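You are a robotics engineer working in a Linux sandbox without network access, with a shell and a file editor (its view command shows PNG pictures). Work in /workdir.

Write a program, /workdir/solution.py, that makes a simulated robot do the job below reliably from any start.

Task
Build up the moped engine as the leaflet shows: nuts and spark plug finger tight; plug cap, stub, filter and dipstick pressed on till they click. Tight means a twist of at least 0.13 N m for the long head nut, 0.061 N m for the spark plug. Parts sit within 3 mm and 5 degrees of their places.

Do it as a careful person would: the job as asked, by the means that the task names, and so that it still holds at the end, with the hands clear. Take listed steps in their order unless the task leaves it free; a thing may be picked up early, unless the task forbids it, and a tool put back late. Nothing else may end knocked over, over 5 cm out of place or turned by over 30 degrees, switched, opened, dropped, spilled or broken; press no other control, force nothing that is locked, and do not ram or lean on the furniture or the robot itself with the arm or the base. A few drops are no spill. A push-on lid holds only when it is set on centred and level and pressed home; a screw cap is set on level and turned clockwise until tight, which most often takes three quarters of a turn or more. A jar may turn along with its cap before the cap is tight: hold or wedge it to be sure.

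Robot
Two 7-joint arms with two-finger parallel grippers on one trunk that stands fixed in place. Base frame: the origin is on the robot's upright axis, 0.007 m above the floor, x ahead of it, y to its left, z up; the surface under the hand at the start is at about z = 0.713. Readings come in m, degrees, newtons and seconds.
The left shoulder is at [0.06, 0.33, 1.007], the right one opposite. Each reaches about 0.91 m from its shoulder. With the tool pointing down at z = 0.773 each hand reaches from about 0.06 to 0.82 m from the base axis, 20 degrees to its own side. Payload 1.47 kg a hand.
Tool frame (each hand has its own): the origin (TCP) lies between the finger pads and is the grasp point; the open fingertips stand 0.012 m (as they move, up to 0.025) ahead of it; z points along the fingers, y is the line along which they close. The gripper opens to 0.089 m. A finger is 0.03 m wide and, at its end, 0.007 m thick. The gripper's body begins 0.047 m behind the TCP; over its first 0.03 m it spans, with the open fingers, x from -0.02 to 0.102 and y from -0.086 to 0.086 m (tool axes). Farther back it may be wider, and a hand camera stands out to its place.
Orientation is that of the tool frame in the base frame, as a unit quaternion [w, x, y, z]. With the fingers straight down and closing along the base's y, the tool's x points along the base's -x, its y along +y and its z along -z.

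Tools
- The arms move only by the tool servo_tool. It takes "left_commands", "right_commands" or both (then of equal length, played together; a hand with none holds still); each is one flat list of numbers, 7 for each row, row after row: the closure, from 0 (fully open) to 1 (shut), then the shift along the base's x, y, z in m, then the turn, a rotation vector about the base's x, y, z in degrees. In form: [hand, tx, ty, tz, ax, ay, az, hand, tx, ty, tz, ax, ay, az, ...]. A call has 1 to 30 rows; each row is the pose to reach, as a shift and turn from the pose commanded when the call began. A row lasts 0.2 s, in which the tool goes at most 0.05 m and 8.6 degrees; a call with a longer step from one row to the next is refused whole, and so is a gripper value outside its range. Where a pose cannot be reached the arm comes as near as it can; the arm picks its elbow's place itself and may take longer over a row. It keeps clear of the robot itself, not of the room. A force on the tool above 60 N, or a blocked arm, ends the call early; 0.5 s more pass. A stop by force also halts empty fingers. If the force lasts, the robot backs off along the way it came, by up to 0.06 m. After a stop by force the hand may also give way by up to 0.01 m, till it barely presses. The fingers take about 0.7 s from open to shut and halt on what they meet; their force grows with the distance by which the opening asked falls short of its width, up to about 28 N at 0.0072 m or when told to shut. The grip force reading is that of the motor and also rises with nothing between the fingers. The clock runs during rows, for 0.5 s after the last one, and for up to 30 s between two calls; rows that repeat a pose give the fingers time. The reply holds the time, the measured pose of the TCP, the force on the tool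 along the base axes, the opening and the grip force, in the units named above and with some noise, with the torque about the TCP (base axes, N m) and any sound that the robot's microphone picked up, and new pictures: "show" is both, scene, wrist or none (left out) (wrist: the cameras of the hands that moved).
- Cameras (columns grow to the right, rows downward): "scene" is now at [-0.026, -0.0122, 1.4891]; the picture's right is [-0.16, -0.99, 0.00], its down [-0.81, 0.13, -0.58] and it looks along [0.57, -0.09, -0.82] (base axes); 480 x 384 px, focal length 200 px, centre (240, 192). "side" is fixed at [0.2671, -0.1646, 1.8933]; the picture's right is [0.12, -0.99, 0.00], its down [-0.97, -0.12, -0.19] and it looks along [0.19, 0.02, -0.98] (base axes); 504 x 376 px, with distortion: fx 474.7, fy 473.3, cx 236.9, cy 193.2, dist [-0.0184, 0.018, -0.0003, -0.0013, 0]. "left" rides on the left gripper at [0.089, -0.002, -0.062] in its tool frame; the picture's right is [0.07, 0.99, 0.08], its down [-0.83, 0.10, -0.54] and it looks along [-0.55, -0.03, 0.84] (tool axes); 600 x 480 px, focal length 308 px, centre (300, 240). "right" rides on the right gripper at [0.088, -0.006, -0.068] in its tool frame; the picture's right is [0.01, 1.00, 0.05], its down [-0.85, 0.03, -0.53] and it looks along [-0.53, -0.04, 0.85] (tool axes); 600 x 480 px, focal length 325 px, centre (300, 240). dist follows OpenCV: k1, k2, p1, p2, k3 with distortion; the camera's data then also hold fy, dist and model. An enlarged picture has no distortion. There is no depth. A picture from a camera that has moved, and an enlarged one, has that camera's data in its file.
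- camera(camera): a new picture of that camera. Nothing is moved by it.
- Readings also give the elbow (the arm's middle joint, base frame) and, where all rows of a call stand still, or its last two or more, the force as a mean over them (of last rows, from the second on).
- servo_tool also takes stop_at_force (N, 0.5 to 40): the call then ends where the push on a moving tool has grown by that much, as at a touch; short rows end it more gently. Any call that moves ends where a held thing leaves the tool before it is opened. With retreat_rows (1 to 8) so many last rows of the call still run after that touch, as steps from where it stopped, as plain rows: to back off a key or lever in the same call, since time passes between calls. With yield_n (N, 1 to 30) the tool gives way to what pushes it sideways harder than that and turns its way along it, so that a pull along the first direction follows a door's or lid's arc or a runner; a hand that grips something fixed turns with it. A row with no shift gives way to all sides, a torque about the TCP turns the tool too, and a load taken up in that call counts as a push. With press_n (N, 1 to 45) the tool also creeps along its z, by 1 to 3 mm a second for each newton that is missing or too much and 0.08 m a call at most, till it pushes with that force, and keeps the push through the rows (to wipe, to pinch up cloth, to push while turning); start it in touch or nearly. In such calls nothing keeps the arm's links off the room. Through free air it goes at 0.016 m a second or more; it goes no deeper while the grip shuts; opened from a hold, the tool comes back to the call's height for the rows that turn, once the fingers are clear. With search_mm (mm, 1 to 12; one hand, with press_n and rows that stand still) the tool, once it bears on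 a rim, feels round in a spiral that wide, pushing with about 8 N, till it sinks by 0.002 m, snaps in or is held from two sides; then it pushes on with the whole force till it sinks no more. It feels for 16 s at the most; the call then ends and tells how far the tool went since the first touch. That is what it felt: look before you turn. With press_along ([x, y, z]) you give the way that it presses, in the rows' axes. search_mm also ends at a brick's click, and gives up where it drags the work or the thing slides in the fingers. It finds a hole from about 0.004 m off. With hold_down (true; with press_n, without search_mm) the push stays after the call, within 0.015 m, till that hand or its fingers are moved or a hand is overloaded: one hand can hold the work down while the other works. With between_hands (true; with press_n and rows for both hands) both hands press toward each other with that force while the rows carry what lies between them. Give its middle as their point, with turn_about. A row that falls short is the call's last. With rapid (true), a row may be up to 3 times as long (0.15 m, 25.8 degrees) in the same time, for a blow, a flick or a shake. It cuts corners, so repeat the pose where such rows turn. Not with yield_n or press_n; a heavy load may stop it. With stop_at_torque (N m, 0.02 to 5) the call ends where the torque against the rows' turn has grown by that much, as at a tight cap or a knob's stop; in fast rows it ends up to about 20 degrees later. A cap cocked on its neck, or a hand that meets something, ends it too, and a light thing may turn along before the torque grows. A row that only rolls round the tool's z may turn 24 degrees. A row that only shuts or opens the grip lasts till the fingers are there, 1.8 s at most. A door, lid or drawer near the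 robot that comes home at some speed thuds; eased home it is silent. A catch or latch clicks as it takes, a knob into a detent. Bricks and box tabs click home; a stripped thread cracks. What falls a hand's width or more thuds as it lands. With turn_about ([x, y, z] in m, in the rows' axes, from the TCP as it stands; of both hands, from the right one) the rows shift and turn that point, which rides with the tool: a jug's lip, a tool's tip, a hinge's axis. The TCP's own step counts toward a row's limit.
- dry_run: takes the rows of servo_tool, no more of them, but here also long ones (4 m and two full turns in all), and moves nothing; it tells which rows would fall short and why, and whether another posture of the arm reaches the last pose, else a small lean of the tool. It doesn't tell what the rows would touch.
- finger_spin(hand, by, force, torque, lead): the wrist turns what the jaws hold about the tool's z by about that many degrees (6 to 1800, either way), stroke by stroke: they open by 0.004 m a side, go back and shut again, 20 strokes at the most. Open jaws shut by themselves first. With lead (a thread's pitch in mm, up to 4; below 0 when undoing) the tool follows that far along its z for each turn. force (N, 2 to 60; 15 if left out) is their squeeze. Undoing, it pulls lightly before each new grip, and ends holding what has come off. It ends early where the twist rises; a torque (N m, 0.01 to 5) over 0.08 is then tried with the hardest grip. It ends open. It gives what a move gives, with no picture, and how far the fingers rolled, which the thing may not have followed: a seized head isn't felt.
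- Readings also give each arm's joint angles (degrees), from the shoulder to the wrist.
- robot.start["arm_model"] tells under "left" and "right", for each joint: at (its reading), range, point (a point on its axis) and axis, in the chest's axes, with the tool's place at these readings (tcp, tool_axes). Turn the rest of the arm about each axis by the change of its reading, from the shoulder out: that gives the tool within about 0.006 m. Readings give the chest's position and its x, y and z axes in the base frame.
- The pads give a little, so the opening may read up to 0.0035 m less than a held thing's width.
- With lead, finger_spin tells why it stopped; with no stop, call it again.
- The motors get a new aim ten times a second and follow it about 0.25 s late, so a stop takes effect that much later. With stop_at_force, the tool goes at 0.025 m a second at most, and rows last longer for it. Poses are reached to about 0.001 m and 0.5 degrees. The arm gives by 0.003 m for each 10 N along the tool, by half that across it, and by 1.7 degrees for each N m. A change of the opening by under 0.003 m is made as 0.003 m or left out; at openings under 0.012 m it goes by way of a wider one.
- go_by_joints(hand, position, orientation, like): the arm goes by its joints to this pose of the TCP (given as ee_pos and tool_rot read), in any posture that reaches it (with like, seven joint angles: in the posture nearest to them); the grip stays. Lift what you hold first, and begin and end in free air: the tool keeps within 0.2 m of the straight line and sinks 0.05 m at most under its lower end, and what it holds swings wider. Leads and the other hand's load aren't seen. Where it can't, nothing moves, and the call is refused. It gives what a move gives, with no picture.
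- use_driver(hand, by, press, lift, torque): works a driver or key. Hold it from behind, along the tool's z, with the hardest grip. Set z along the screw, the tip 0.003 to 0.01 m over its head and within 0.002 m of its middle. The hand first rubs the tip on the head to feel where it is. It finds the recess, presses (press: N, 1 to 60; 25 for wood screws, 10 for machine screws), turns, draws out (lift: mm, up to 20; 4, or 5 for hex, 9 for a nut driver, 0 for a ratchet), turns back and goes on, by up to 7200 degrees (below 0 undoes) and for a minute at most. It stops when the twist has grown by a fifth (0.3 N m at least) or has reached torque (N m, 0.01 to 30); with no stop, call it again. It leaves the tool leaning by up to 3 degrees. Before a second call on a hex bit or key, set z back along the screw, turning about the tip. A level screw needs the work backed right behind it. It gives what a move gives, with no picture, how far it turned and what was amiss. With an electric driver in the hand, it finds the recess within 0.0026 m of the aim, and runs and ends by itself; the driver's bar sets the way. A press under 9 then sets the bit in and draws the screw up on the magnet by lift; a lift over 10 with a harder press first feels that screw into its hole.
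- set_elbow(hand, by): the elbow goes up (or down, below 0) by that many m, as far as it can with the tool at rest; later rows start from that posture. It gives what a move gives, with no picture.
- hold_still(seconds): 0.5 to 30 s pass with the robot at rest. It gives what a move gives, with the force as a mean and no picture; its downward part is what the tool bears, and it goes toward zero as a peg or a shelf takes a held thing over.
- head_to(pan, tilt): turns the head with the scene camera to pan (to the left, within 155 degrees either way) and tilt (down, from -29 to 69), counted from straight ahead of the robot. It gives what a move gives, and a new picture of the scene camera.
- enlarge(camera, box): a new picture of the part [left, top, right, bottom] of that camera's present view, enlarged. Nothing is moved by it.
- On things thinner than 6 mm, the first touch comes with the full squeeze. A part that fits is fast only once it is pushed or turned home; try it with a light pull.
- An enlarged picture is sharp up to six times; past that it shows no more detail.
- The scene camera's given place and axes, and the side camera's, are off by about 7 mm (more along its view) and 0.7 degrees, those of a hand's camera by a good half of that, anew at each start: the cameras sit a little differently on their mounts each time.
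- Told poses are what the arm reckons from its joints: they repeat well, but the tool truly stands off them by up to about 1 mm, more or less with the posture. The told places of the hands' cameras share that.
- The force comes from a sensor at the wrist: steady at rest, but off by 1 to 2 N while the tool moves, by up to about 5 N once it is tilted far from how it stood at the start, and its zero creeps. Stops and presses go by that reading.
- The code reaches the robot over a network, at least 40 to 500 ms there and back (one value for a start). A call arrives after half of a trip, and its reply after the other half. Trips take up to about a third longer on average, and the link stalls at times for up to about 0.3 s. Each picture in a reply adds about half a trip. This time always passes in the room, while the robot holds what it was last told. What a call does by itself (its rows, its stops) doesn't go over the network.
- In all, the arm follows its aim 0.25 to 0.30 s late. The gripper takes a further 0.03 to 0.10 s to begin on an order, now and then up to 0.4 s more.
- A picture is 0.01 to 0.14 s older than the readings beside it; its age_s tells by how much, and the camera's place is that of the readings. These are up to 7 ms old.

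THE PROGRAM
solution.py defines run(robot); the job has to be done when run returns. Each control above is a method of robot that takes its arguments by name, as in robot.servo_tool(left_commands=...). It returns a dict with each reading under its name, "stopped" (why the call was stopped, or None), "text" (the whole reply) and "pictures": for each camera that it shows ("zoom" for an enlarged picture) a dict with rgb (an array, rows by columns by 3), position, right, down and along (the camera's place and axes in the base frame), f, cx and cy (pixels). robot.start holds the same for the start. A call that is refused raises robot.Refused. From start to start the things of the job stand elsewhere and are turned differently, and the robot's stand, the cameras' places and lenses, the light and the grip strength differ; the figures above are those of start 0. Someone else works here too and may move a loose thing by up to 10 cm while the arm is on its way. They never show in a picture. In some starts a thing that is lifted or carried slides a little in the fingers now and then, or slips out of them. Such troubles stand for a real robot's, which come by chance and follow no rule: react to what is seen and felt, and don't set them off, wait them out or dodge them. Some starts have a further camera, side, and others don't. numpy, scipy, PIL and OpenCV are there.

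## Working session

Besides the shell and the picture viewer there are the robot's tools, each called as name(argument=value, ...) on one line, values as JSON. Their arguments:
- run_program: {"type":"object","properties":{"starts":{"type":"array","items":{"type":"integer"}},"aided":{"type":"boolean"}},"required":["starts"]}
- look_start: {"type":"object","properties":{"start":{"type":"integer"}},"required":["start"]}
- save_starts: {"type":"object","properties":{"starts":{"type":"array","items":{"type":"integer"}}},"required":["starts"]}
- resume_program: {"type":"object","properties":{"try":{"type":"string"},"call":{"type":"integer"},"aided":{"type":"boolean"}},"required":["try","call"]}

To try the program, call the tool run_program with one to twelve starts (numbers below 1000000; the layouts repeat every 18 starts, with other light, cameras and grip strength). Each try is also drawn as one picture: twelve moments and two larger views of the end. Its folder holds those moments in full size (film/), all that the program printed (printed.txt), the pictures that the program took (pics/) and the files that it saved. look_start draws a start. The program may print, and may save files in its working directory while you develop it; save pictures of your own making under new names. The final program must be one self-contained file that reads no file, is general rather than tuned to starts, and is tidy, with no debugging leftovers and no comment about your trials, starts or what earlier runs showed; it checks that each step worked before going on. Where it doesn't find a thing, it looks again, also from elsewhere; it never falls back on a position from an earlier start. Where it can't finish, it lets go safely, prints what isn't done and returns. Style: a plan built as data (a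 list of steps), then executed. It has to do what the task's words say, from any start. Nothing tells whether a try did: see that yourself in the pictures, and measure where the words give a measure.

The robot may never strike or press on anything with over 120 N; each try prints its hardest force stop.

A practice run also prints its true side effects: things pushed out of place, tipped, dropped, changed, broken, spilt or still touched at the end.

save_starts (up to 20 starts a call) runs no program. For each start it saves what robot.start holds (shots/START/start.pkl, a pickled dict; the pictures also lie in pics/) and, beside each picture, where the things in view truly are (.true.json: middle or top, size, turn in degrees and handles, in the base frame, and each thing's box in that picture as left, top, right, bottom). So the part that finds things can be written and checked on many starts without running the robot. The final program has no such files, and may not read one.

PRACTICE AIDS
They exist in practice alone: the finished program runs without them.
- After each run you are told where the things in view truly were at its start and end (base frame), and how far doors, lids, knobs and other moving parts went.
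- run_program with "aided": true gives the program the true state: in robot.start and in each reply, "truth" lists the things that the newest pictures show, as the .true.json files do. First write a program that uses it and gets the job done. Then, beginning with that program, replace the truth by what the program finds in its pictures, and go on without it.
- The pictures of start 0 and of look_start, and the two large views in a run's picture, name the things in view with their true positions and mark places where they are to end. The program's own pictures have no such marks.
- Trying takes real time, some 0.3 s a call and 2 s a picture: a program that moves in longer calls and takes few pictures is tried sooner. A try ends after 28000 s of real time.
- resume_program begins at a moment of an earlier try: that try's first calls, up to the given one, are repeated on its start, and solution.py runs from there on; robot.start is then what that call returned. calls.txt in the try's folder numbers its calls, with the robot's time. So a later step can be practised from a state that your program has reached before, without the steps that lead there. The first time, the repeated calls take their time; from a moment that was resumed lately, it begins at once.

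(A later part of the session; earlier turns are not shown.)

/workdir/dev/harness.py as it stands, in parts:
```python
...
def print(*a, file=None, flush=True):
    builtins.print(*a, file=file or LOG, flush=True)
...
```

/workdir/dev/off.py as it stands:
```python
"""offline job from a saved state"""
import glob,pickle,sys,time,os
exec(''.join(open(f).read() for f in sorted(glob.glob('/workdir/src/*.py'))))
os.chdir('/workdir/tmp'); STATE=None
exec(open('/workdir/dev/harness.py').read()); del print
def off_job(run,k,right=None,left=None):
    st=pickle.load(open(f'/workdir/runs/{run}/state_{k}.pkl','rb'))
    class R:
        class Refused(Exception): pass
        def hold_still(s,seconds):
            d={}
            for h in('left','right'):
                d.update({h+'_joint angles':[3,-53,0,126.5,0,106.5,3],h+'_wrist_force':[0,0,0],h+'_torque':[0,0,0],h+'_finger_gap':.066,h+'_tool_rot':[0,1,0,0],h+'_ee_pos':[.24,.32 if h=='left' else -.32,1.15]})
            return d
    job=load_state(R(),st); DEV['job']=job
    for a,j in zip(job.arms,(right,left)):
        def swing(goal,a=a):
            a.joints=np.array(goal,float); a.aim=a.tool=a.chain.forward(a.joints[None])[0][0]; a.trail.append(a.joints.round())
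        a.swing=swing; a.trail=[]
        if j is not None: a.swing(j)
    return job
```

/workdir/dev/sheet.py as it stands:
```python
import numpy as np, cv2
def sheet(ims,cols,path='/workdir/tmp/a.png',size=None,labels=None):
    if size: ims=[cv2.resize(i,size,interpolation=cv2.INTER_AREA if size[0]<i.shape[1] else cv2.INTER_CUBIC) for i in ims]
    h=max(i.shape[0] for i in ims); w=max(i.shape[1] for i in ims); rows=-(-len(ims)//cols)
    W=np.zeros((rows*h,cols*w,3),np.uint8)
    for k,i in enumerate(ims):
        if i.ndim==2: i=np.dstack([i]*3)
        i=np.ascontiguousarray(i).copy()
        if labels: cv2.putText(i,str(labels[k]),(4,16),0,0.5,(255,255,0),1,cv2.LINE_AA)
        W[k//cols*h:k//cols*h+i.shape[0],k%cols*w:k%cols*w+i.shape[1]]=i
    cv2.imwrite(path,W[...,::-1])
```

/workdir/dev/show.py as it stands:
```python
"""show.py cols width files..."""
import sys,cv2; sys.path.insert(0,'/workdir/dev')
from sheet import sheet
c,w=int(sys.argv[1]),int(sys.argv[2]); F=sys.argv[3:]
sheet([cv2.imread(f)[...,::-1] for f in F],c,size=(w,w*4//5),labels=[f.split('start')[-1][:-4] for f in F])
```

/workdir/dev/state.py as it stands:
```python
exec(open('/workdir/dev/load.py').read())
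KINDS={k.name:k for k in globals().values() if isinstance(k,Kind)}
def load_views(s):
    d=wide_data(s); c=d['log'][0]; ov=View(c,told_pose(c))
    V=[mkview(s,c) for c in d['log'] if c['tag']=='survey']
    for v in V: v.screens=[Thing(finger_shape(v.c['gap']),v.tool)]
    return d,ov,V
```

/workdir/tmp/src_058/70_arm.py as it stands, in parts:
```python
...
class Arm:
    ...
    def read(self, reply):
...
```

```bash
cd /workdir && P=runs/058_start133/pics; python dev/show.py 4 480 $P/617_zoom.png $P/621_zoom.png $P/624_zoom.png $P/630_zoom.png $P/632_zoom.png $P/638_zoom.png $P/641_zoom.png $P/644_zoom.png $P/647_zoom.png $P/651_zoom.png $P/701_zoom.png $P/704_zoom.png $P/707_zoom.png $P/713_zoom.png $P/715_zoom.png $P/721_zoom.png; sed -n '615,730p' runs/058_start133/calls.txt | cut -c1-200
```

```text
615 1769.7 s go_by_joints
616 1769.8 s camera
617 1775.9 s go_by_joints
618 1775.9 s camera
619 1777.5 s go_by_joints
620 1777.6 s camera
621 1780.0 s go_by_joints
622 1781.2 s servo_tool
623 1783.2 s go_by_joints
624 1783.3 s camera
625 1785.7 s go_by_joints
626 1785.8 s camera
627 1787.2 s go_by_joints
628 1787.2 s camera
629 1789.4 s go_by_joints
630 1789.5 s camera
631 1792.9 s go_by_joints
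632 1793.0 s camera
633 1795.3 s go_by_joints
634 1795.4 s camera
635 1801.2 s go_by_joints
636 1801.2 s camera
637 1802.9 s go_by_joints
638 1802.9 s camera
639 1805.9 s go_by_joints
640 1807.0 s go_by_joints
641 1831.9 s go_by_joints
642 1833.1 s servo_tool
643 1833.1 s enlarge
644 1834.5 s go_by_joints
645 1835.3 s servo_tool
646 1835.3 s enlarge
647 1839.8 s servo_tool
648 1842.7 s go_by_joints
649 1842.7 s enlarge
650 1844.8 s servo_tool
651 1846.6 s servo_tool
652 1847.6 s servo_tool
653 1848.6 s servo_tool
654 1850.6 s servo_tool
655 1850.7 s enlarge
656 1853.3 s go_by_joints
657 1853.3 s enlarge
658 1857.6 s servo_tool
659 1858.6 s servo_tool
660 1861.6 s servo_tool
661 1864.2 s go_by_joints
662 1865.4 s servo_tool
663 1865.5 s enlarge
664 1866.8 s go_by_joints
665 1867.7 s servo_tool
666 1867.7 s enlarge
667 1872.9 s servo_tool
668 1874.4 s go_by_joints
669 1874.5 s enlarge
670 1876.3 s servo_tool
671 1878.1 s servo_tool
672 1879.1 s servo_tool
673 1880.1 s servo_tool
674 1881.9 s servo_tool
675 1883.3 s go_by_joints
676 1888.1 s go_by_joints
677 1888.1 s enlarge
678 1888.3 s enlarge
679 1890.2 s servo_tool
680 1891.6 s servo_tool
681 1894.8 s servo_tool
682 1894.8 s enlarge
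683 1896.0 s servo_tool
684 1898.8 s servo_tool
685 1900.6 s go_by_joints
686 1902.1 s go_by_joints
687 1903.1 s servo_tool
688 1903.2 s enlarge
689 1905.9 s servo_tool
690 1908.0 s servo_tool
691 1910.4 s servo_tool
692 1912.8 s servo_tool
693 1915.2 s servo_tool
694 1915.2 s enlarge
695 1917.6 s go_by_joints
696 1919.0 s servo_tool
697 1919.0 s enlarge
698 1921.7 s servo_tool
699 1923.3 s go_by_joints
700 1923.3 s enlarge
701 1925.2 s servo_tool
702 1927.0 s servo_tool
703 1928.0 s servo_tool
704 1929.2 s servo_tool
705 1931.2 s servo_tool
706 1932.4 s go_by_joints
707 1934.5 s go_by_joints
708 1934.6 s enlarge
709 1934.8 s enlarge
710 1936.7 s servo_tool
711 1938.1 s servo_tool
712 1939.9 s servo_tool
713 1940.0 s enlarge
714 1941.1 s servo_tool
715 1943.3 s servo_tool
716 1945.0 s go_by_joints
717 1946.0 s go_by_joints
718 1947.2 s servo_tool
719 1947.3 s enlarge
720 1950.0 s servo_tool
721 1952.4 s servo_tool
722 1954.8 s servo_tool
723 1957.2 s servo_tool
724 1959.6 s servo_tool
725 1962.0 s servo_tool
726 1964.4 s servo_tool
727 1966.8 s servo_tool
728 1969.2 s servo_tool
729 1971.4 s servo_tool
730 1971.5 s enlarge
```

View /workdir/tmp/a.png

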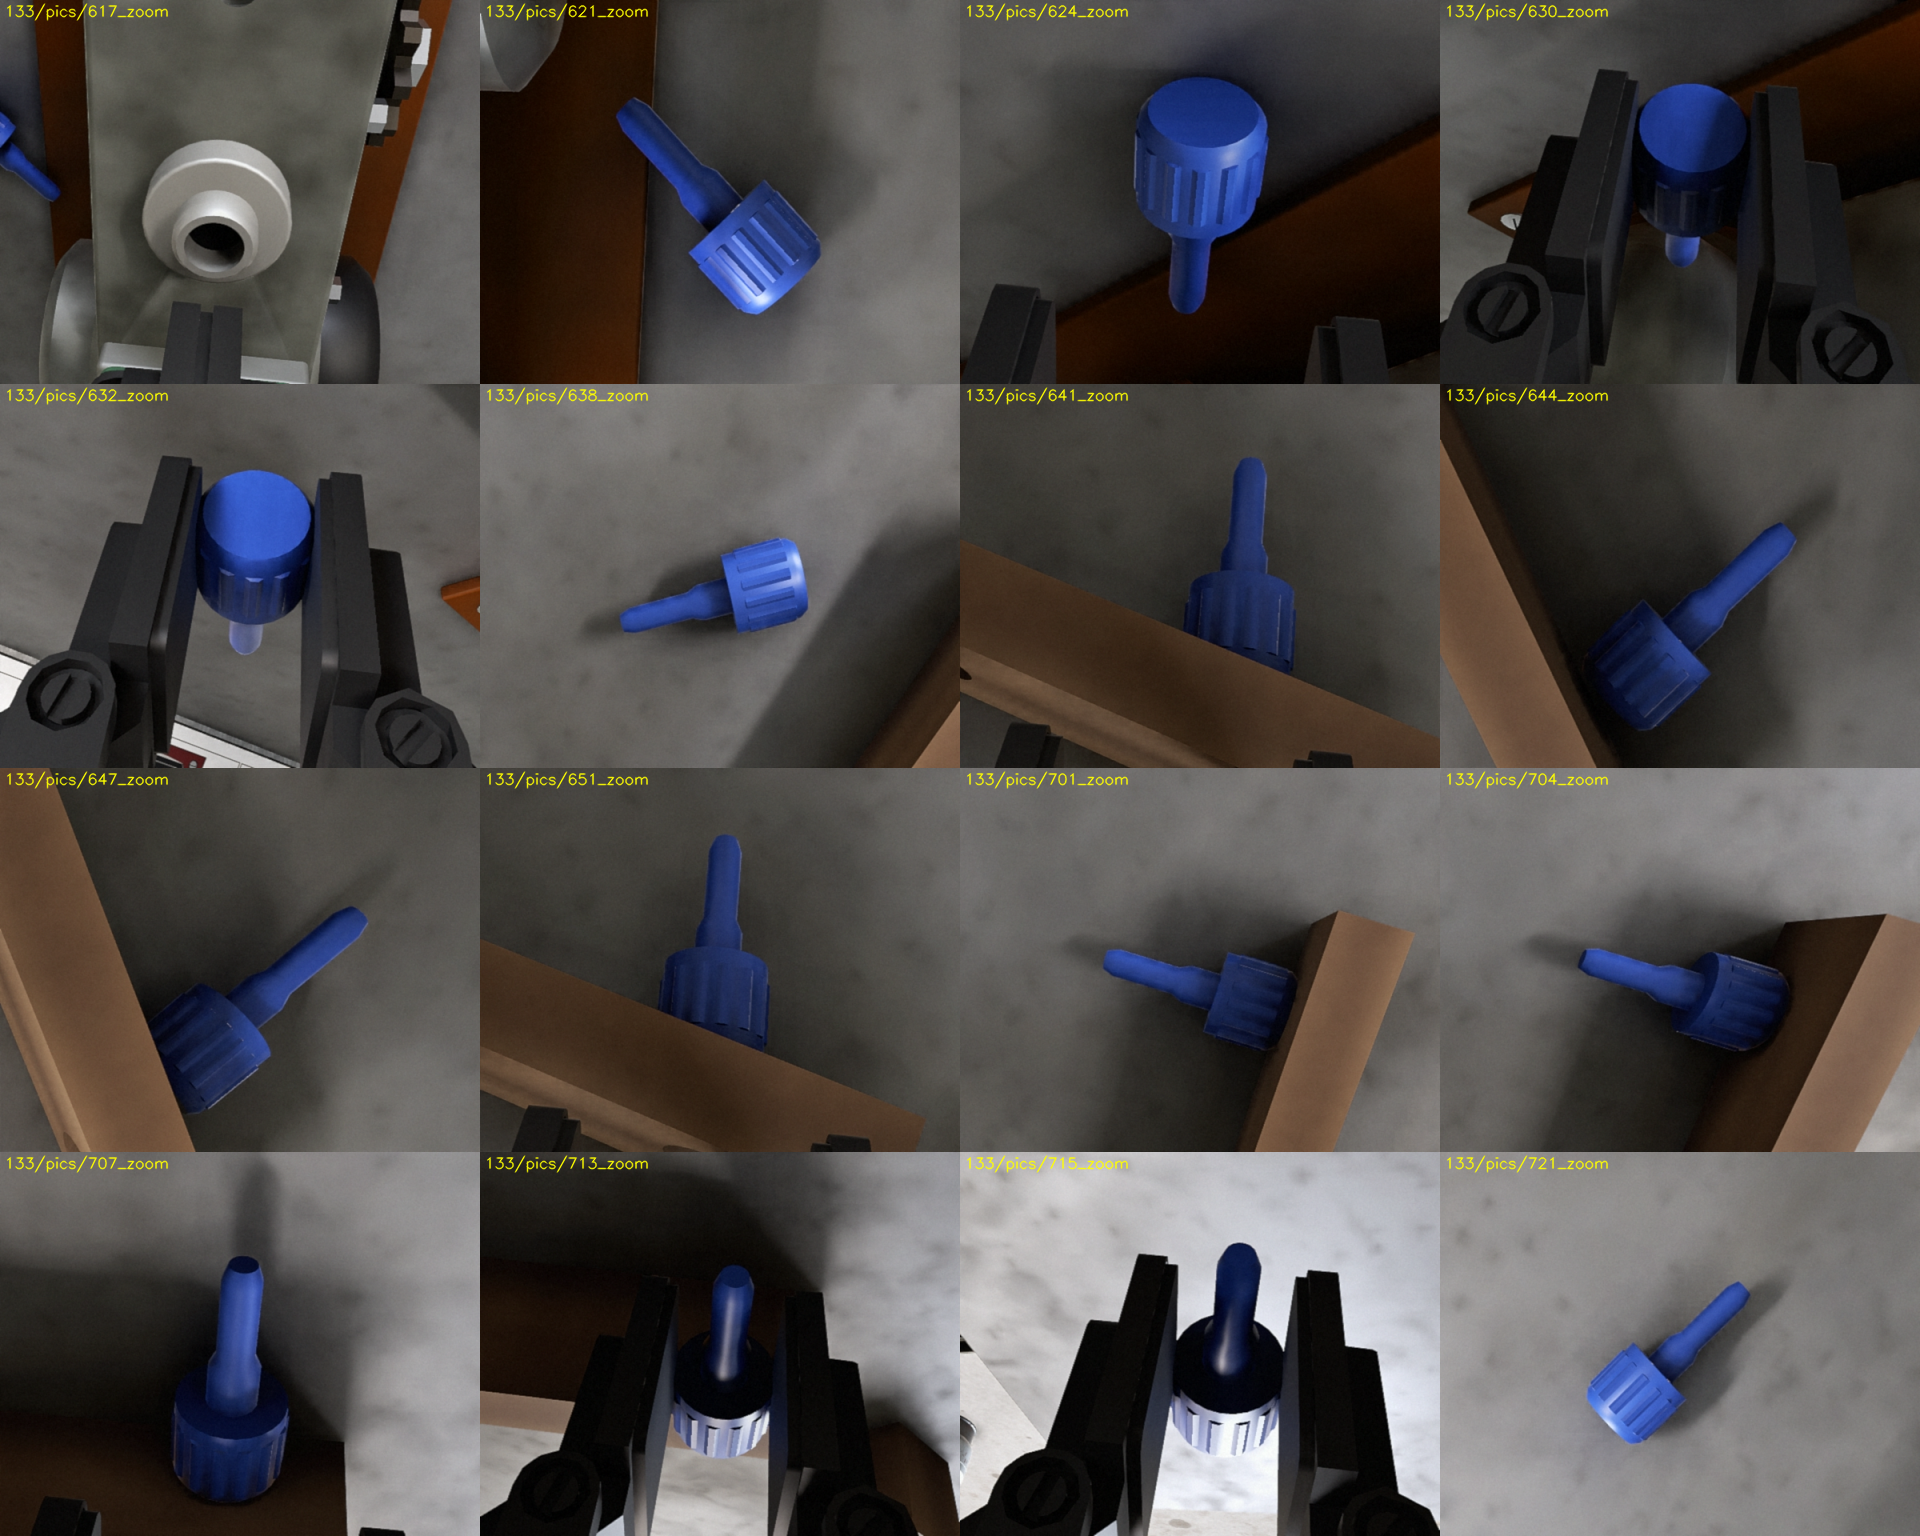

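```bash
cd /workdir && cat dev/t_wood.py dev/t_kit.py dev/x_survey.py dev/harness.py; ls runs | tr '\n' ' '; ls runs/*/state_0.pkl | wc -l; df -h . | tail -1
```

```text
exec(open('/workdir/dev/state.py').read())
ims=[]
for s in range(18,36):
    d,ov,V=load_views(s); b=pickle.load(open(f'data/bench_{s}.pkl','rb'))
    cells=b.cells(.0025)+Z*.015
    tot=0;W=.01
    for v in V:
        w=v.flatten((1-v.cover(v.screens+[b.leaflet])).astype('f4'),cells)*((cells - v.eye) @ v.camera[:3, 2] > 0)*unit(v.eye-cells)[...,2]**12
        tot=tot+v.flatten(v.smooth,cells)*w[...,None]; W=W+w
    ims.append((tot/W[...,None]).astype('u1')[::-1,::-1][55:])
sheet(ims,3,labels=range(18,36))
exec(open('/workdir/dev/sv.py').read())
def overview_of(run):
    F=sorted(glob.glob(f'/workdir/runs/{run}/pics/*scene.json'),key=lambda f:int(os.path.basename(f).split('_')[0])); p=pic([f for f in F if '/000_' not in f][1]); return View(p,told_pose(p))
for run in (RUNS[int(sys.argv[1])::2] if len(sys.argv[1])==1 else sys.argv[1:]):
    job,V=survey_of(run); b=job.bench; b.parts=[]; t0=time.time(); out=run[-2:]; FF={}; f0=b.find; b.find_table(overview_of(run),V)
    def find(kind,*a): FF[kind.name]=f0(kind,*a); return FF[kind.name]
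    b.find=find; b.find_kit(V); truth=truth_of(run)
    for kind,n in KIT:
        F=FF.get(kind.name,[Fit(0,1,1)]); P=b.all_of(kind); tr=[t['centre'] for t in truth if t['name']==TRUE[kind.name]]
        err=max([min(norm((p.middle-t)[:2]) for p in P) for t in tr]+[0]) if P else 1
        if err>.007 or not F or F[:n][-1].score<.3 or kind in(PEG_BOARD,GASKET_REST,DRILLED_BLOCK,NUT): out+=f" | {kind.name.split()[-1][:4]} {F[:n][-1].score if F else 0:.2f}/{F[n].score if len(F)>n else 0:.2f}"+(f' ERR {err*1000:.0f}' if err>.007 else '')
    print(out.replace('0.','.'),f't{time.time()-t0:.0f}',flush=True); View.blurred_edges.cache_clear()
import pickle, time
class Chain:
    def __init__(self, start, name):
        model, chest = start["arm_model"][name], np.array(start["chest position"])
        self.at = np.array(model["at"])
        self.low, self.high = np.array(model["range"]).T
        self.points, self.axes = np.array(model["point"]) + chest, unit(model["axis"])
        self.tool = pose(Rotation.from_matrix(np.array(model["tool_axes"]).T).as_matrix(), model["tcp"] + chest)
        self.shoulder = self.points[0]
    def forward(self, joints):
        R, t = np.tile(np.eye(3), (len(joints), 1, 1)), np.zeros((len(joints), 3))
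        points, axes = [], []
        for p, a, by in zip(self.points, self.axes, np.radians(joints - self.at).T[:, :, None, None]):
            points.append(R @ p + t); axes.append(R @ a)
            K = np.cross(np.eye(3), a)
            R = R @ (np.eye(3) + np.sin(by) * K + (1 - np.cos(by)) * K @ K)
            t = points[-1] - R @ p
        T = np.tile(np.eye(4), (len(joints), 1, 1)); T[:, :3, :3], T[:, :3, 3] = R, t
        return T @ self.tool, np.stack(points, 1), np.stack(axes, 1)
    def solve(self, targets, joints, mobility=(1,1,0,1,1,1,1), rounds=40):
        joints = np.array(joints, float)
        for _ in range(rounds):
            T, points, axes = self.forward(joints)
            error = np.c_[targets[:, :3, 3] - T[:, :3, 3], 0.25 * np.radians(turn_between(T, targets))]
            J = np.concatenate([np.cross(axes, T[:, None, :3, 3] - points), 0.25 * axes], 2) * np.array(mobility)[:, None]
            step = np.degrees(J @ np.linalg.solve(J.transpose(0, 2, 1) @ J + 1e-4 * np.eye(6), error[..., None]))[..., 0]
            joints += step / np.maximum(1, abs(step[:, :6]).max(1, keepdims=True) / 20)
            joints[:, 6] = (joints[:, 6] + 180) % 360 - 180
            joints[:, :6] = np.clip(joints, self.low + 4, self.high - 4)[:, :6]
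        return joints, norm(error, axis=1)
def cam_pose(c): return pose(Rotation.from_matrix(np.array([c['right'],c['down'],c['along']]).T).as_matrix(),c['position'])
def tool_pose(r,n):
    w,x,y,z=r[n+'_tool_rot']; return pose(Rotation.from_quat([x,y,z,w]).as_matrix(),r[n+'_ee_pos'])
def run(robot):
    t0=time.time(); LOG=[]; ALL={}; N={}
    K={n:Chain(robot.start,n) for n in('left','right')}
    def jump(n,T):
        k=K[n]; az=heading(T[:3,3]-0.25*T[:3,2]-k.shoulder)*k.axes[0][2]
        seeds=np.array([[az-j,10,j,100,0,70,0] for j in (0,20,-20,40,-40)])
        q,e=k.solve(np.tile(T,(5,1,1)),seeds); P=k.forward(q)[1]
        cost=e*1e4+abs(q[:,2])/100+np.maximum(0,P[:,3,1]-0.33)*30; i=cost.argmin()
        x,y,z,w=Rotation.from_matrix(T[:3,:3]).as_quat()
        try: r=robot.go_by_joints(hand=n,position=T[:3,3].tolist(),orientation=[float(v) for v in(w,x,y,z)],like=q[i].tolist())
        except robot.Refused as ex: print('REF',n,T[:3,3],e[i],ex); return
        if r['stopped']: print('STOP',r['stopped'])
        if abs(q[i]-r[n+'_joint angles']).max()>8: print(n,np.round(q[i]),r[n+'_joint angles'])
        return r
    def keep(r,c,cam,tag):
        d=dict(c,cam=cam,tag=tag)
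        if r: d.update(T=tool_pose(r,cam),j=r[cam+'_joint angles'],gap=r[cam+'_finger_gap'])
        LOG.append(d)
    park=lambda s: shift(0.24,0.32*s,1.15)@turn(Z,180)@DOWN
    jump('right',park(-1)); jump('left',park(1))
    r=robot.head_to(pan=0,tilt=52); keep(None,r['pictures']['scene'],'scene','wide'); c=r['pictures']['scene']; truth=r.get('truth')
    def box(c,P,h):
        q=apply(inv(cam_pose(c)),P); u,v=c['cx']+c['f']*q[0]/q[2],c['cy']+c['f']*q[1]/q[2]; h*=c['f']/q[2]
        return [float(x) for x in(u-1.25*h,v-h,u+1.25*h,v+h)]
    keep(None,robot.enlarge(camera='scene',box=box(c,[0.82,0,0.85],0.27))['pictures']['zoom'],'scene','leaflet')
    for y in(0.27,-0.3): keep(None,robot.enlarge(camera='scene',box=box(c,[0.48,y,0.72],0.3))['pictures']['zoom'],'scene','table')
    for n,s in(('right',-1),('left',1)):
        far=0.42 if s<0 else 0.28
        for (x,y,z,yaw,tilt) in [(0.36,far,1.05,180,35),(0.6,far,1.05,180,35),(0.66,0.12,1.08,180,38),(0.38,0.1,1.05,180,28),(0.5,0.2,1.05,100,10),(0.45,0.24,1.08,20,5),(0.5,0.22,1.05,260,0),(0.58,0.03,1.08,230,20)]:
            r=jump(n,shift(x,y*s,z)@turn(Z,yaw*s)@turn(Y,tilt)@DOWN)
            if r:
                rr=robot.camera(camera=n); c=rr['pictures'][n]; keep(r,c,n,'survey')
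                for t in rr['truth']:
                    key=(t['name'],round(t['centre'][0],2),round(t['centre'][1],2)); ALL[key]=t
                    b=box(c,t['centre'],max(0.04,0.65*max(t['size']))); u,v=(b[0]+b[2])/2,(b[1]+b[3])/2
                    if min(b)>0 and b[2]<600 and (v<240 or abs(u-300)<70 and b[3]<450) and N.get(key,0)<3 and norm(c['position']-t['centre'])<0.5:
                        N[key]=N.get(key,0)+1; keep(r,robot.enlarge(camera=n,box=b)['pictures']['zoom'],n,t['name']); LOG[-1]['thing']=t
                if yaw==20:
                    for g in (0.3,0.6,0.85,1,0):
                        r=robot.servo_tool(**{n+'_commands':[g,0,0,0,0,0,0]*2}); keep(r,robot.camera(camera=n)['pictures'][n],n,'fingers'); LOG[-1]['g']=g
                if yaw in(100,20): keep(None,robot.enlarge(camera='scene',box=box(LOG[0],np.array([x,y*s,z+0.07]),0.15))['pictures']['zoom'],'scene','gripper'); LOG[-1]['T']=tool_pose(r,n)
        jump(n,park(s))
    pickle.dump(dict(start=robot.start,log=LOG,truth=list(ALL.values())),open('log.pkl','wb')); print(time.time()-t0)
import pickle, base64, zlib, time, traceback, io
np.set_printoptions(suppress=True, linewidth=200, precision=4)
DEV = dict(n=0, t=0, k=0, t0=time.time())
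import builtins
LOG = open('log.txt', 'w')
def print(*a, file=None, flush=True):
    builtins.print(*a, file=file or LOG, flush=True)
class Spy:
    def __init__(self, robot): self._r = robot; self.start = robot.start; self.Refused = robot.Refused; self.log = open('spy.txt', 'w')
    def __getattr__(self, name):
        f = getattr(self._r, name)
        def g(**kw):
            DEV['n'] += 1
            try: r = f(**kw)
            except self._r.Refused as ex:
                print(f"  [{DEV['n']}] {name} REFUSED {ex}", np.round(kw.get('like', 0)), [a.joints.round() for a in DEV['job'].arms]); DEV['n'] -= 1; raise
            DEV['t'] = r.get('time_s', DEV['t']); DEV['truth'] = r.get('truth') or DEV.get('truth')
            h = kw.get('hand') or ('left' if 'left_commands' in kw else 'right')
            short = {k: (np.round(v[-7:], 4).tolist(), len(v) // 7) if k.endswith('commands') else np.round(v, 3).tolist() if isinstance(v, list) else v for k, v in kw.items()}
            std = ('text', 'pictures', 'truth', 'time_s', 'chest position', 'chest axes', 'head pan, tilt')
            extra = {k: v for k, v in r.items() if k not in std and not k.startswith(('left_', 'right_', 'stopped ')) and 'joints allow' not in k and k != 'stops so far' and v is not None}
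            own = {k[len(h) + 1:]: v for k, v in r.items() if k.startswith(h + '_') and 'elbow' not in k}
            print(DEV['n'], DEV['t'], name, short, '->', own, extra, file=self.log, flush=True)
            if name not in ('camera', 'enlarge', 'head_to') and extra: print(f"  [{DEV['n']}]", ' | '.join(f"{'' if k == 'stopped' else k + ': '}{str(v).split('; the commanded')[0]}" for k, v in extra.items()).replace('the force on the tool changed by as much as was asked', 'F').replace('stopped in ', '').replace('it sank and bears again, or is held from two sides', 'SANK').replace(f'the {h} tool went since the first touch', 'went').replace('the twist at the wrist rose to the torque asked for', 'TIGHT'))
            if name == 'go_by_joints' and abs(np.array(kw['like']) - own['joint angles']).max() > 12: print('  POSTURE', short['like'], own['joint angles'])
            return r
        return g
def note(tag, thing, fit, views, frame=np.eye(4), screens=None):
    DEV['k'] += 1; name = f"n{DEV['n']:04d}_{DEV['k']:03d}_{tag}"
    if fit is not None:
        d = (apply(fit.pose, thing.shape.middle) - thing.middle) @ frame[:3, :3] / MM
        print(f"  {name} {fit.score:.2f}", d.round(1), (turn_between(thing.pose, fit.pose) @ frame[:3, :3]).round(1) if tag == 'grip' else round(angle(fit.pose[:3, 2], Z), 1) if tag == 'after' else '')
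    v = views[-1]; im = np.ascontiguousarray(v.rgb).copy()
    for T, col in ((thing.pose, (255, 0, 255)),) + (((fit.pose, (0, 255, 0)),) if fit is not None else ()):
        for u, w in outline(thing.shape, T, v, 2500 if thing.kind is None else 400, DEV['job'].bench.things(thing) if screens is None else screens)[1]: im[int(w), int(u)] = col
    cv2.imwrite(name + '.jpg', im[..., ::-1], [1, 92])
    pickle.dump(dict(tag=tag, kind=thing.kind and thing.kind.name, pose=thing.pose, fit=fit and tuple(fit), frame=frame, size=DEV['job'].bench.size,
                     things=[(t.kind and t.kind.name, t.pose) for t in DEV['job'].bench.things(thing)], engine=DEV['job'].bench.engine.pose, truth=DEV.get('truth'), mounted=[(t.kind.name, t.pose) for t in DEV['job'].bench.mounted],
                     views=[dict(rgb=x.rgb, f=x.f, cx=x.centre[0], cy=x.centre[1], camera=x.camera, tool=x.screens[0].pose, gap=2 * abs(x.screens[0].shape.corners[:8, 1]).min()) for x in views]), open(name + '.pkl', 'wb'))
def save_state(job, tag):
    b = job.bench
    def th(t, drawing): return (t.shape.radius / Shape(**drawing).radius, t.pose)
    st = dict(grounds=[a.ground for a in job.arms], parked=[a.parked for a in job.arms], sightings=b.sightings, size=b.size, table=b.table.pose, engine=b.engine.pose, surveyed=b.surveyed, leaflet=th(b.leaflet, LEAFLET), parts=[(p.kind.name, *th(p, p.kind.drawing)) for p in b.parts],
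              mounted=[b.parts.index(p) for p in job.bench.mounted], arms=[(a.mount, a.fix, a.closure, a.eye, a.lens['f'], vars(a.chain)) for a in job.arms], n=DEV['n'])
    pickle.dump(st, open(f'state_{tag}.pkl', 'wb'))
def load_state(robot, st):
    K = {k.name: k for k in globals().values() if isinstance(k, Kind)}
    job = Job.__new__(Job); job.robot = robot; b = job.bench = Bench(); b.size = st['size']; b.surveyed = st.get('surveyed', st['engine'])
    b.table, b.walls = Thing(Shape(**TABLE, size=MM), st['table']), Thing(Shape(**WALLS, size=MM), st['table'])
    b.engine, b.leaflet = Thing(Shape(**ENGINE, size=b.size), st['engine']), Thing(Shape(**LEAFLET, size=st['leaflet'][0]), st['leaflet'][1])
    b.parts = [Thing(Shape(**K[n].drawing, size=s), T, K[n]) for n, s, T in st['parts']]
    job.bench.mounted = [b.parts[k] for k in st['mounted']]; job.arms = []; DEV['n'] = st['n']; r = robot.hold_still(seconds=0.5)
    for name, (mount, fix, cl, eye, f, chain) in zip(('right', 'left'), st['arms']):
        a = Arm.__new__(Arm); a.robot, a.bench, a.name, a.side = robot, b, name, 1 if name == 'left' else -1
        a.chain = Chain.__new__(Chain); vars(a.chain).update(chain); a.read(r); a.lens = dict(rgb=np.zeros((480, 600, 3), 'u1'), f=f, cx=300, cy=240)
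        a.mounts, a.fix, a.eye, a.closure, a.held, a.grip = [mount] * 20, fix, eye, cl, None, None; a.aim = a.tool; a.ground = st.get("grounds", [None] * 2)[len(job.arms)]; a.parked = st['parked'][len(job.arms)] if 'parked' in st else a.bulk(); job.arms.append(a)
    job.arms[0].other, job.arms[1].other = job.arms[::-1]
    job.last, job.setbacks, job.rest, job.searched = job.arms[0], 0, None, []; b.sightings = st.get('sightings', {}); b.racks = [p for p in b.parts if p.is_rack]
    return job
def begin(robot):
    robot = Spy(robot)
    if STATE: job = DEV['job'] = load_state(robot, pickle.loads(zlib.decompress(base64.b64decode(STATE))))
    else:
        job = DEV['job'] = Job(robot); job.persist(job.survey); save_state(job, 0)
        print('survey', DEV['n'], DEV['t'], round(job.bench.size / MM, 3), job.bench.engine.pose[:3, 3], len(job.bench.parts))
    return job
def steps(job, upto=99):
    for k in range(len(job.bench.mounted), min(upto, len(PLAN))):
        print(f"STEP {k} {PLAN[k].kind.name} call {DEV['n']} t {DEV['t']} real {time.time() - DEV['t0']:.0f}", flush=True)
        try: job.persist(job.fit, PLAN[k])
        except Trouble as ex:
            print('TROUBLE', ex, [f.name for f in traceback.extract_tb(ex.__traceback__)]); return False
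        except Exception:
            print('CRASH', traceback.format_exc()); return False
        save_state(job, k + 1)
    for arm in (job.last, job.last.other): arm.park()
    print('DONE', DEV['n'], DEV['t'])
    return True
import fcntl, ctypes, os
cv2.setNumThreads(1)
def _gate(first, last):
    f0, f1 = getattr(Bench, first), getattr(Job, last)
    def a(*args):
        if not DEV.get('lock'): DEV['lock'] = open(f'/tmp/gate{os.getpid() // 7 % 3}', 'w'); fcntl.flock(DEV['lock'], fcntl.LOCK_EX)
        return f0(*args)
    def b(*args):
        try: return f1(*args)
        finally: View.blurred_edges.cache_clear(); ctypes.CDLL('libc.so.6').malloc_trim(0); DEV.get('lock') and DEV.pop('lock').close()
    setattr(Bench, first, a); setattr(Job, last, b)
_gate('find_engine', 'survey')
002_start0 003_start0 005_start4 006_start5 007_start4 008_start0 008_start1 008_start13 009_start18 009_start19 009_start20 009_start21 009_start22 009_start23 009_start24 009_start25 009_start26 009_start27 009_start28 009_start29 010_start30 010_start31 010_start32 010_start33 010_start34 010_start35 011_start23 011_start29 012_start29 013_start23 013_start29 014_start18 014_start23 014_start29 015_start29 016_start23 017_start23 018_start23 019_start23 020_start23 021_start18 021_start23 021_start33 022_start18 023_start18 024_start18 025_start21 025_start24 025_start25 025_start29 025_start31 025_start34 026_start38 026_start44 027_start36 027_start37 027_start39 027_start40 027_start41 027_start45 027_start46 027_start48 027_start49 028_start41 029_start54 029_start55 029_start57 029_start58 029_start59 029_start63 029_start64 029_start66 029_start67 030_start59 031_start41 032_start59 032_start64 033_start41 034_start41 035_start72 035_start73 035_start75 035_start76 035_start77 035_start81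 035_start82 035_start84 035_start89 036_start75 037_start73 038_start101 038_start103 038_start104 038_start105 038_start106 038_start92 038_start96 038_start97 038_start98 039_start105 040_start108 040_start109 040_start111 040_start112 040_start113 040_start117 040_start118 040_start120 041_start109 042_start109 042_start111 042_start117 043_start117 044_start117 045_start117 046_start117 047_start111 048_start109 049_start18 049_start20 049_start22 049_start24 049_start27 049_start29 050_start19 050_start21 050_start23 050_start25 050_start26 050_start28 051_start19 051_start21 051_start23 051_start27 051_start32 051_start35 052_start19 053_start24 053_start26 053_start27 053_start32 053_start35 054_start121 054_start122 054_start123 054_start124 054_start125 054_start126 054_start127 054_start128 054_start129 054_start130 056_start124 056_start20 056_start22 056_start29 056_start31 056_start33 057_start200 057_start202 057_start205 057_start209 057_start211 057_start213 058_start131 058_start132 058_start133 058_start134 058_start135 058_start136 058_start137 058_start138 104
/dev/vda        252G   24G   58G  30% /
```

```bash
cd /workdir && cat src/35_fitting.py src/30_views.py
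```

```text
# ---------------------------------------------------------------- fitting shapes to pictures

Fit = namedtuple("Fit", "pose score growth")


def outline(shape, T, view, count, screens=()):
    """Points of a shape's edges that a view shows: in the base frame, in pixels, and the edges' normals there."""
    drawn = (shape, shape.tipped, shape.tipped.tipped)[round(1 - T[2, 2])]
    points, directions = drawn.contour(apply(inv(T), view.eye), count)
    points, directions = apply(T, points), directions @ T[:3, :3].T
    seen = view.sees(points, screens)
    points, pixels = points[seen], view.project(points[seen])
    along = unit(view.project(points + 0.1 * MM * directions[seen]) - pixels)
    return points, pixels, along[:, ::-1] * (1, -1)


def nearest_edges(view, pixels, normals, reach):
    """How far along each normal the picture has an edge (pixels), and how clear that edge is (0 to 1)."""
    step = max(0.6, reach / 12)
    offsets = np.arange(-np.ceil(reach / step) - 2, np.ceil(reach / step) + 3) * step
    across = pixels[:, None] + offsets[:, None] * normals[:, None]
    aside = np.linspace(-3, 3, 5)[:, None, None, None] * (normals[:, None, ::-1] * (1, -1))
    profile = sample(view.smooth, across + aside).mean(0)
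    slope = norm(profile[:, 2:] - profile[:, :-2], axis=2) / (2 * step)
    before, here, after = slope[:, :-2], slope[:, 1:-1], slope[:, 2:]
    clarity = here ** 2 / (here ** 2 + view.grain ** 2)
    merit = clarity * here ** 0.4 * np.exp(-1.5 * (offsets[2:-2] / reach) ** 2) * ((here >= before) & (here > after))
    best = np.arange(len(pixels)), merit.argmax(1)
    vertex = (after - before)[best] / np.maximum(2 * (2 * here - before - after)[best], 1e-9)
    return offsets[2:-2][best[1]] + step * vertex.clip(-1, 1), clarity[best] * (merit[best] > 0)


def doubled(normals):
    return np.c_[normals[:, 0] ** 2 - normals[:, 1] ** 2, 2 * normals[:, 0] * normals[:, 1]]


def agreement(view, pixels, normals):
    """For each point, how well the picture's edges run the way that the normals ask (-1 to 1)."""
    return np.sum(sample(view.edges, pixels) * doubled(normals), 1)


def likeness(shape, T, views, screens=(), count=300):
    """The share of a shape's edges that the views bear out; little counts if most of it is hidden."""
    values = np.concatenate([agreement(v, *outline(shape, T, v, count, screens)[1:]) for v in views])
    return values.sum() / max(len(values), 50 * len(views))


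def refine(shape, T, views, slack, reach=2.5 * MM, screens=(), axes=np.eye(3), growth=0.0, count=300):
    """Moves a shape onto the pictures' edges. Slack is how far it may shift (mm) and turn (degrees) by the axes."""
    spread = np.r_[np.multiply(slack[:3], MM), np.radians(slack[3:]), growth]
    moved, size = np.zeros(7), 1.0
    for window in np.r_[reach, np.geomspace(reach, 0.45 * MM, 6), 0.45 * MM]:
        centre, rows, misses = apply(T, shape.middle), [np.eye(7)], [-moved]
        for view in views:
            points, pixels, normals = outline(shape, T, view, count, screens)
            if len(points) < 3:
                continue
            span = max(window / view.pixel_size(centre), 1.8)
            miss, clarity = nearest_edges(view, pixels, normals, span)
            motions = [*axes.T[:, None], *np.cross(axes.T[:, None], points - centre), points - T[:3, 3]]
            rates = np.array([np.sum((view.project(points + 1e-5 * m) - pixels) * normals, 1) / 1e-5 for m in motions])
            noise = np.hypot(0.8, 0.25 * MM / view.pixel_size(centre))
            weight = np.sqrt(clarity / (1 + (3 * miss / span) ** 2)) / noise
            rows.append(rates.T * spread * weight[:, None])
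            misses.append(miss * weight)
        step = np.linalg.lstsq(np.concatenate(rows), np.concatenate(misses), rcond=None)[0]
        moved += step
        step = step * spread
        size *= 1 + step[6]
        change = pose(Rotation.from_rotvec(axes @ step[3:6]).as_matrix(), axes @ step[:3])
        T = about(centre, change) @ T @ pose(np.eye(3) * (1 + step[6]))
    return Fit(pose(T[:3, :3] / size, T[:3, 3]), likeness(shape, T, views, screens, max(count, 300)), size)


def search(shape, poses, offsets, views, blur, screens=(), count=90):
    """Tries each pose at each offset; returns the poses at their best offsets as fits, the likeliest first."""
    scores, counted = np.zeros((len(poses), len(offsets))), np.zeros(len(poses))
    for view in views:
        field = view.blurred_edges(np.clip(round(2 * np.log2(blur / view.pixel_size(poses[0][:3, 3]))) / 2, -1, 5))
        lens = view.lens
        moves = (offsets @ lens).T.astype(np.float32)
        for k, T in enumerate(poses):
            points, _, normals = outline(shape, T, view, count, screens)
            if len(points):
                u, v, w = (m[:, None] + p for m, p in zip(moves, ((points - view.eye) @ lens).T.astype(np.float32)))
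                found = cv2.remap(field, u / w, v / w, cv2.INTER_NEAREST).reshape(len(offsets), -1)
                scores[k] += found @ doubled(normals).ravel().astype(np.float32)
                counted[k] += len(points)
    scores /= np.maximum(counted, 0.2 * count * len(views))[:, None]
    return [Fit(shift(offsets[scores[k].argmax()]) @ poses[k], scores[k].max(), 1) for k in np.argsort(-scores.max(1))]


def grid(reach, step, axes=(X, Y)):
    line = np.arange(-round(reach / step), round(reach / step) + 1) * step
    return np.array(list(itertools.product(line, repeat=len(axes)))) @ np.array(axes)


# ---------------------------------------------------------------- pictures

def told_pose(picture):
    axes = np.array([picture["right"], picture["down"], picture["along"]]).T
    return pose(Rotation.from_matrix(axes).as_matrix(), picture["position"])


def sample(image, pixels):
    """Image values at (column, row) positions, whatever the layout of these."""
    flat = np.nan_to_num(pixels.reshape(-1, 2) - 0.5).clip(-9, 9999).astype(np.float32)
    padded = np.pad(flat, ((0, 1024 - len(flat) % 1024), (0, 0))).reshape(-1, 1024, 2)
    values = cv2.remap(image, padded, None, cv2.INTER_LINEAR, borderMode=cv2.BORDER_REPLICATE)
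    return values.reshape(-1, *image.shape[2:])[:len(flat)].reshape(pixels.shape[:-1] + image.shape[2:])


def tones_of(colours):
    """Lightness and two colour differences, scaled so that an edge counts alike in light and shade."""
    return np.log(colours + 40) @ np.float32([[1 / 3, 1.3, 0.5], [1 / 3, -1.3, 0.5], [1 / 3, 0, -1]])


def edge_field(tones, grain=0.008):
    """Edge direction as a doubled angle, of length 1 on a clear edge and near 0 on plain ground."""
    du, dv = (cv2.Scharr(tones, cv2.CV_32F, *order, scale=1 / 32) for order in ((1, 0), (0, 1)))
    uu, vv, uv = (cv2.transform(product, np.ones((1, 3))) for product in (du * du, dv * dv, du * dv))
    power = uu + vv + max(9 * np.median((uu + vv)[::4, ::4]), grain ** 2)
    return np.dstack([(uu - vv) / power, 2 * uv / power])


class View:
    """A picture, its camera's pose, the things that ride in front of that camera, and the bare table's tones."""

    def __init__(self, picture, camera, screens=(), ground=None):
        self.rgb, self.f, self.centre = picture["rgb"], picture["f"], np.array([picture["cx"], picture["cy"]])
        self.size = np.array(self.rgb.shape[1::-1])
        self.camera, self.screens, self.ground = camera, list(screens), ground

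    @property
    def eye(self):
        return self.camera[:3, 3]

    @property
    def lens(self):
        """Takes an offset from the eye to homogeneous array indices."""
        return self.camera[:3, :3] @ [[self.f, 0, 0], [0, self.f, 0], [*self.centre - 0.5, 1]]

    def project(self, points):
        local = (points - self.eye) @ self.camera[:3, :3]
        return self.centre + self.f * local[..., :2] / np.maximum(local[..., 2:], 1e-3)

    def rays(self, pixels):
        return unit(np.c_[(pixels - self.centre) / self.f, np.ones(len(pixels))]) @ self.camera[:3, :3].T

    def pixel_size(self, point):
        return max((point - self.eye) @ self.camera[:3, 2], 1e-3) / self.f

    def sees(self, points, screens=()):
        pixels = self.project(points)
        seen = ((pixels > 2) & (pixels < self.size - 2)).all(1)
        for group, margin in ((self.screens, 0.6 * MM), (screens, -0.4 * MM)):
            for thing in group:
                seen[seen] = ~thing.hides(points[seen], self.eye, margin)
        return seen

    def cover(self, things):
        """A picture that is 1 on these things and 0 elsewhere."""
        mask = np.zeros(self.rgb.shape[:2], np.uint8)
        for thing in things:
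            for piece in thing.shape.pieces:
                corners = self.project(apply(thing.pose, piece.reshape(-1, 3))).clip(-9999, 9999)
                cv2.fillConvexPoly(mask, cv2.convexHull(corners.astype(np.int32)), 1)
        return mask

    def without_print(self, width):
        """This view with dark marks of up to that angular width wiped off bright ground."""
        rgb = cv2.morphologyEx(self.rgb, cv2.MORPH_CLOSE, np.ones((int(width * self.f) | 1,) * 2))
        return View(dict(rgb=rgb, f=self.f, cx=self.centre[0], cy=self.centre[1]), self.camera, self.screens)

    def flatten(self, image, cells):
        """An image of this view, laid onto a flat grid of points."""
        rows, columns = np.array(cells.shape[:2]) - 1
        origin = cells[0, 0]
        frame = np.c_[(cells[0, -1] - origin) / columns, (cells[-1, 0] - origin) / rows, origin - self.eye]
        return cv2.warpPerspective(image, self.lens.T @ frame, (columns + 1, rows + 1),
                                   flags=cv2.INTER_LINEAR | cv2.WARP_INVERSE_MAP)

    @cached_property
    def smooth(self):
        return cv2.GaussianBlur(self.rgb.astype(np.float32), (0, 0), 0.8)

    @cached_property
    def grain(self):
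        return max(1.0, 2 * np.median(norm(np.diff(self.smooth[::4], axis=1), axis=2)))

    @cached_property
    def edges(self):
        return edge_field(tones_of(self.smooth))

    @lru_cache(12)
    def blurred_edges(self, octaves):
        return cv2.GaussianBlur(self.edges, (0, 0), 2 ** octaves)


def track_features(views):
    """Spots that several views show: for each sighting its spot, its view and its ray in the camera."""
    sift = cv2.SIFT_create(1500, contrastThreshold=0.008, enable_precise_upscale=True)
    pixels, looks = [], []
    for view in views:
        keys, look = sift.detectAndCompute(cv2.cvtColor(view.rgb, cv2.COLOR_RGB2GRAY), None)
        at = np.array([k.pt for k in keys]) + 0.5
        clear = view.sees(view.eye + view.rays(at))
        pixels.append(at[clear])
        looks.append(np.sqrt(look[clear] / look[clear].sum(1, keepdims=True)))
    links = []
    for i, j in itertools.combinations(range(len(views)), 2):
        pairs = cv2.BFMatcher().knnMatch(looks[i], looks[j], k=2)
        a, b, doubt = np.array([(m.queryIdx, m.trainIdx, m.distance / (n.distance + 1e-9)) for m, n in pairs]).T
        a, b = a.astype(int), b.astype(int)
        ray_a, ray_b, base = views[i].rays(pixels[i][a]), views[j].rays(pixels[j][b]), views[j].eye - views[i].eye
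        across = np.cross(ray_a, ray_b)
        depths = [np.sum(np.cross(base, r) * across, 1) / (np.sum(across ** 2, 1) + 1e-9) for r in (ray_b, ray_a)]
        good = (doubt < 0.82) & (abs(unit(across) @ base) < 0.03) & (np.min(depths, 0) > 0.15)
        links += [(d, (i, m), (j, n)) for d, m, n in zip(doubt[good], a[good], b[good])]
    group = {}
    for _, a, b in sorted(links):
        one, other = group.get(a, (a,)), group.get(b, (b,))
        if not {v for v, _ in one} & {v for v, _ in other}:
            group.update(dict.fromkeys(one + other, one + other))
    rows = np.array([(spot, v, *(pixels[v][k] - views[v].centre) / views[v].f, 1)
                     for spot, sightings in enumerate(sorted(set(group.values()))) for v, k in sightings])
    return rows[:, 0].astype(int), rows[:, 1].astype(int), unit(rows[:, 2:])


def calibrate(views):
    """The correction to a hand camera's pose under which its views agree, and the spots that they show."""
    spot, index, ray = track_features(views)
    cameras = np.array([v.camera for v in views])
    spread = np.array([4 * MM, 4 * MM, 15 * MM, 0.01, 0.01, 0.01])

    def correction(x):
        return pose(Rotation.from_rotvec(x[3:]).as_matrix(), x[:3])

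    def meet(x, use):
        at = (cameras @ correction(x))[index]
        sight = np.einsum("nij,nj->ni", at[:, :3, :3], ray)
        across = (np.eye(3) - sight[:, :, None] * sight[:, None]) * (use + 1e-6)[:, None, None]
        firsts = np.flatnonzero(np.diff(spot, prepend=-1))
        spots = np.linalg.solve(np.add.reduceat(across, firsts) + 1e-15 * np.eye(3),
                                np.add.reduceat(across @ at[:, :3, 3:], firsts))[..., 0]
        return (unit(spots[spot] - at[:, :3, 3]) - sight) * views[0].f, spots

    def cost(x, use, soft):
        miss = meet(x, use)[0][use]
        return np.r_[(miss / np.sqrt(1 + np.sum(miss ** 2, 1, keepdims=True) / soft ** 2)).ravel(), 0.3 * x / spread]

    x = np.zeros(6)
    for soft in (8, 3, 1.2, 0.7):
        use = np.ones(len(spot), bool)
        for _ in range(4):
            miss = norm(meet(x, use)[0], axis=1) * use
            use &= (miss < 2 * soft) | (miss < ndimage.maximum(miss, spot, spot))
            use &= np.bincount(spot, use)[spot] > 1
        x = least_squares(cost, x, x_scale=spread, args=(use, soft), max_nfev=30).x
    miss, spots = meet(x, use)
    sound = np.bincount(spot, use & (norm(miss, axis=1) < 0.7)) > 1
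    if sound.sum() < 60:
        raise Trouble("the hand camera's pictures do not agree")
    return correction(x), spots[sound]
```

```bash
cd /workdir && cat > tmp/t5.py <<'E'
exec(open('/workdir/dev/sv.py').read())
TR=pickle.load(open('/workdir/data/truths.pkl','rb'))
for s in range(18,36):
    print(s-18,[(t['name'][:7],np.round(t['centre'],3).tolist(),(np.array(t['size'])*1000).round().tolist(),t.get('turn',t.get('yaw'))) for t in TR[s] if t['name'] in('drilled wooden block','dipstick block','washer peg board','gasket rest')])
print(TR[18][0])
E
OMP_NUM_THREADS=1 python tmp/t5.py | cut -c1-330
```

```text
0 []
1 []
2 [('dipstic', [0.509, -0.261, 0.742], [35.0, 35.0, 36.0], -74.0)]
3 []
4 []
5 [('dipstic', [0.618, -0.226, 0.734], [33.0, 33.0, 34.0], -94.0), ('gasket ', [0.339, 0.35, 0.725], [183.0, 38.0, 15.0], -77.0), ('drilled', [0.481, -0.101, 0.725], [108.0, 38.0, 16.0], -83.0)]
6 []
7 []
8 []
9 []
10 []
11 [('dipstic', [0.61, -0.323, 0.735], [33.0, 33.0, 34.0], -84.0), ('drilled', [0.515, -0.229, 0.727], [109.0, 38.0, 16.0], -84.0), ('washer ', [0.346, -0.287, 0.729], [172.0, 31.0, 20.0], -93.0), ('gasket ', [0.328, 0.212, 0.727], [187.0, 39.0, 16.0], -76.0)]
12 []
13 []
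14 [('drilled', [0.573, -0.237, 0.72], [116.0, 40.0, 17.0], -88.0)]
15 [('gasket ', [0.361, 0.189, 0.721], [176.0, 37.0, 15.0], -88.0)]
16 []
17 [('dipstic', [0.501, -0.387, 0.741], [37.0, 37.0, 38.0], -120.0), ('drilled', [0.528, 0.162, 0.731], [121.0, 42.0, 18.0], 79.0), ('gasket ', [0.309, 0.114, 0.729], [201.0, 42.0, 15.0], -84.0), ('washer ', [0.334, -0.389, 0.733], [190.0, 34.0, 22.0], -83.0)]
{'name': 'base gasket', 'centre': [0.379, 0.221, 0.729], 'size': [0.071, 0.06, 0.002], 'yaw': 72.0, 'tilt': 0, 'foot_top_z': [0.728, 0.73]}
```

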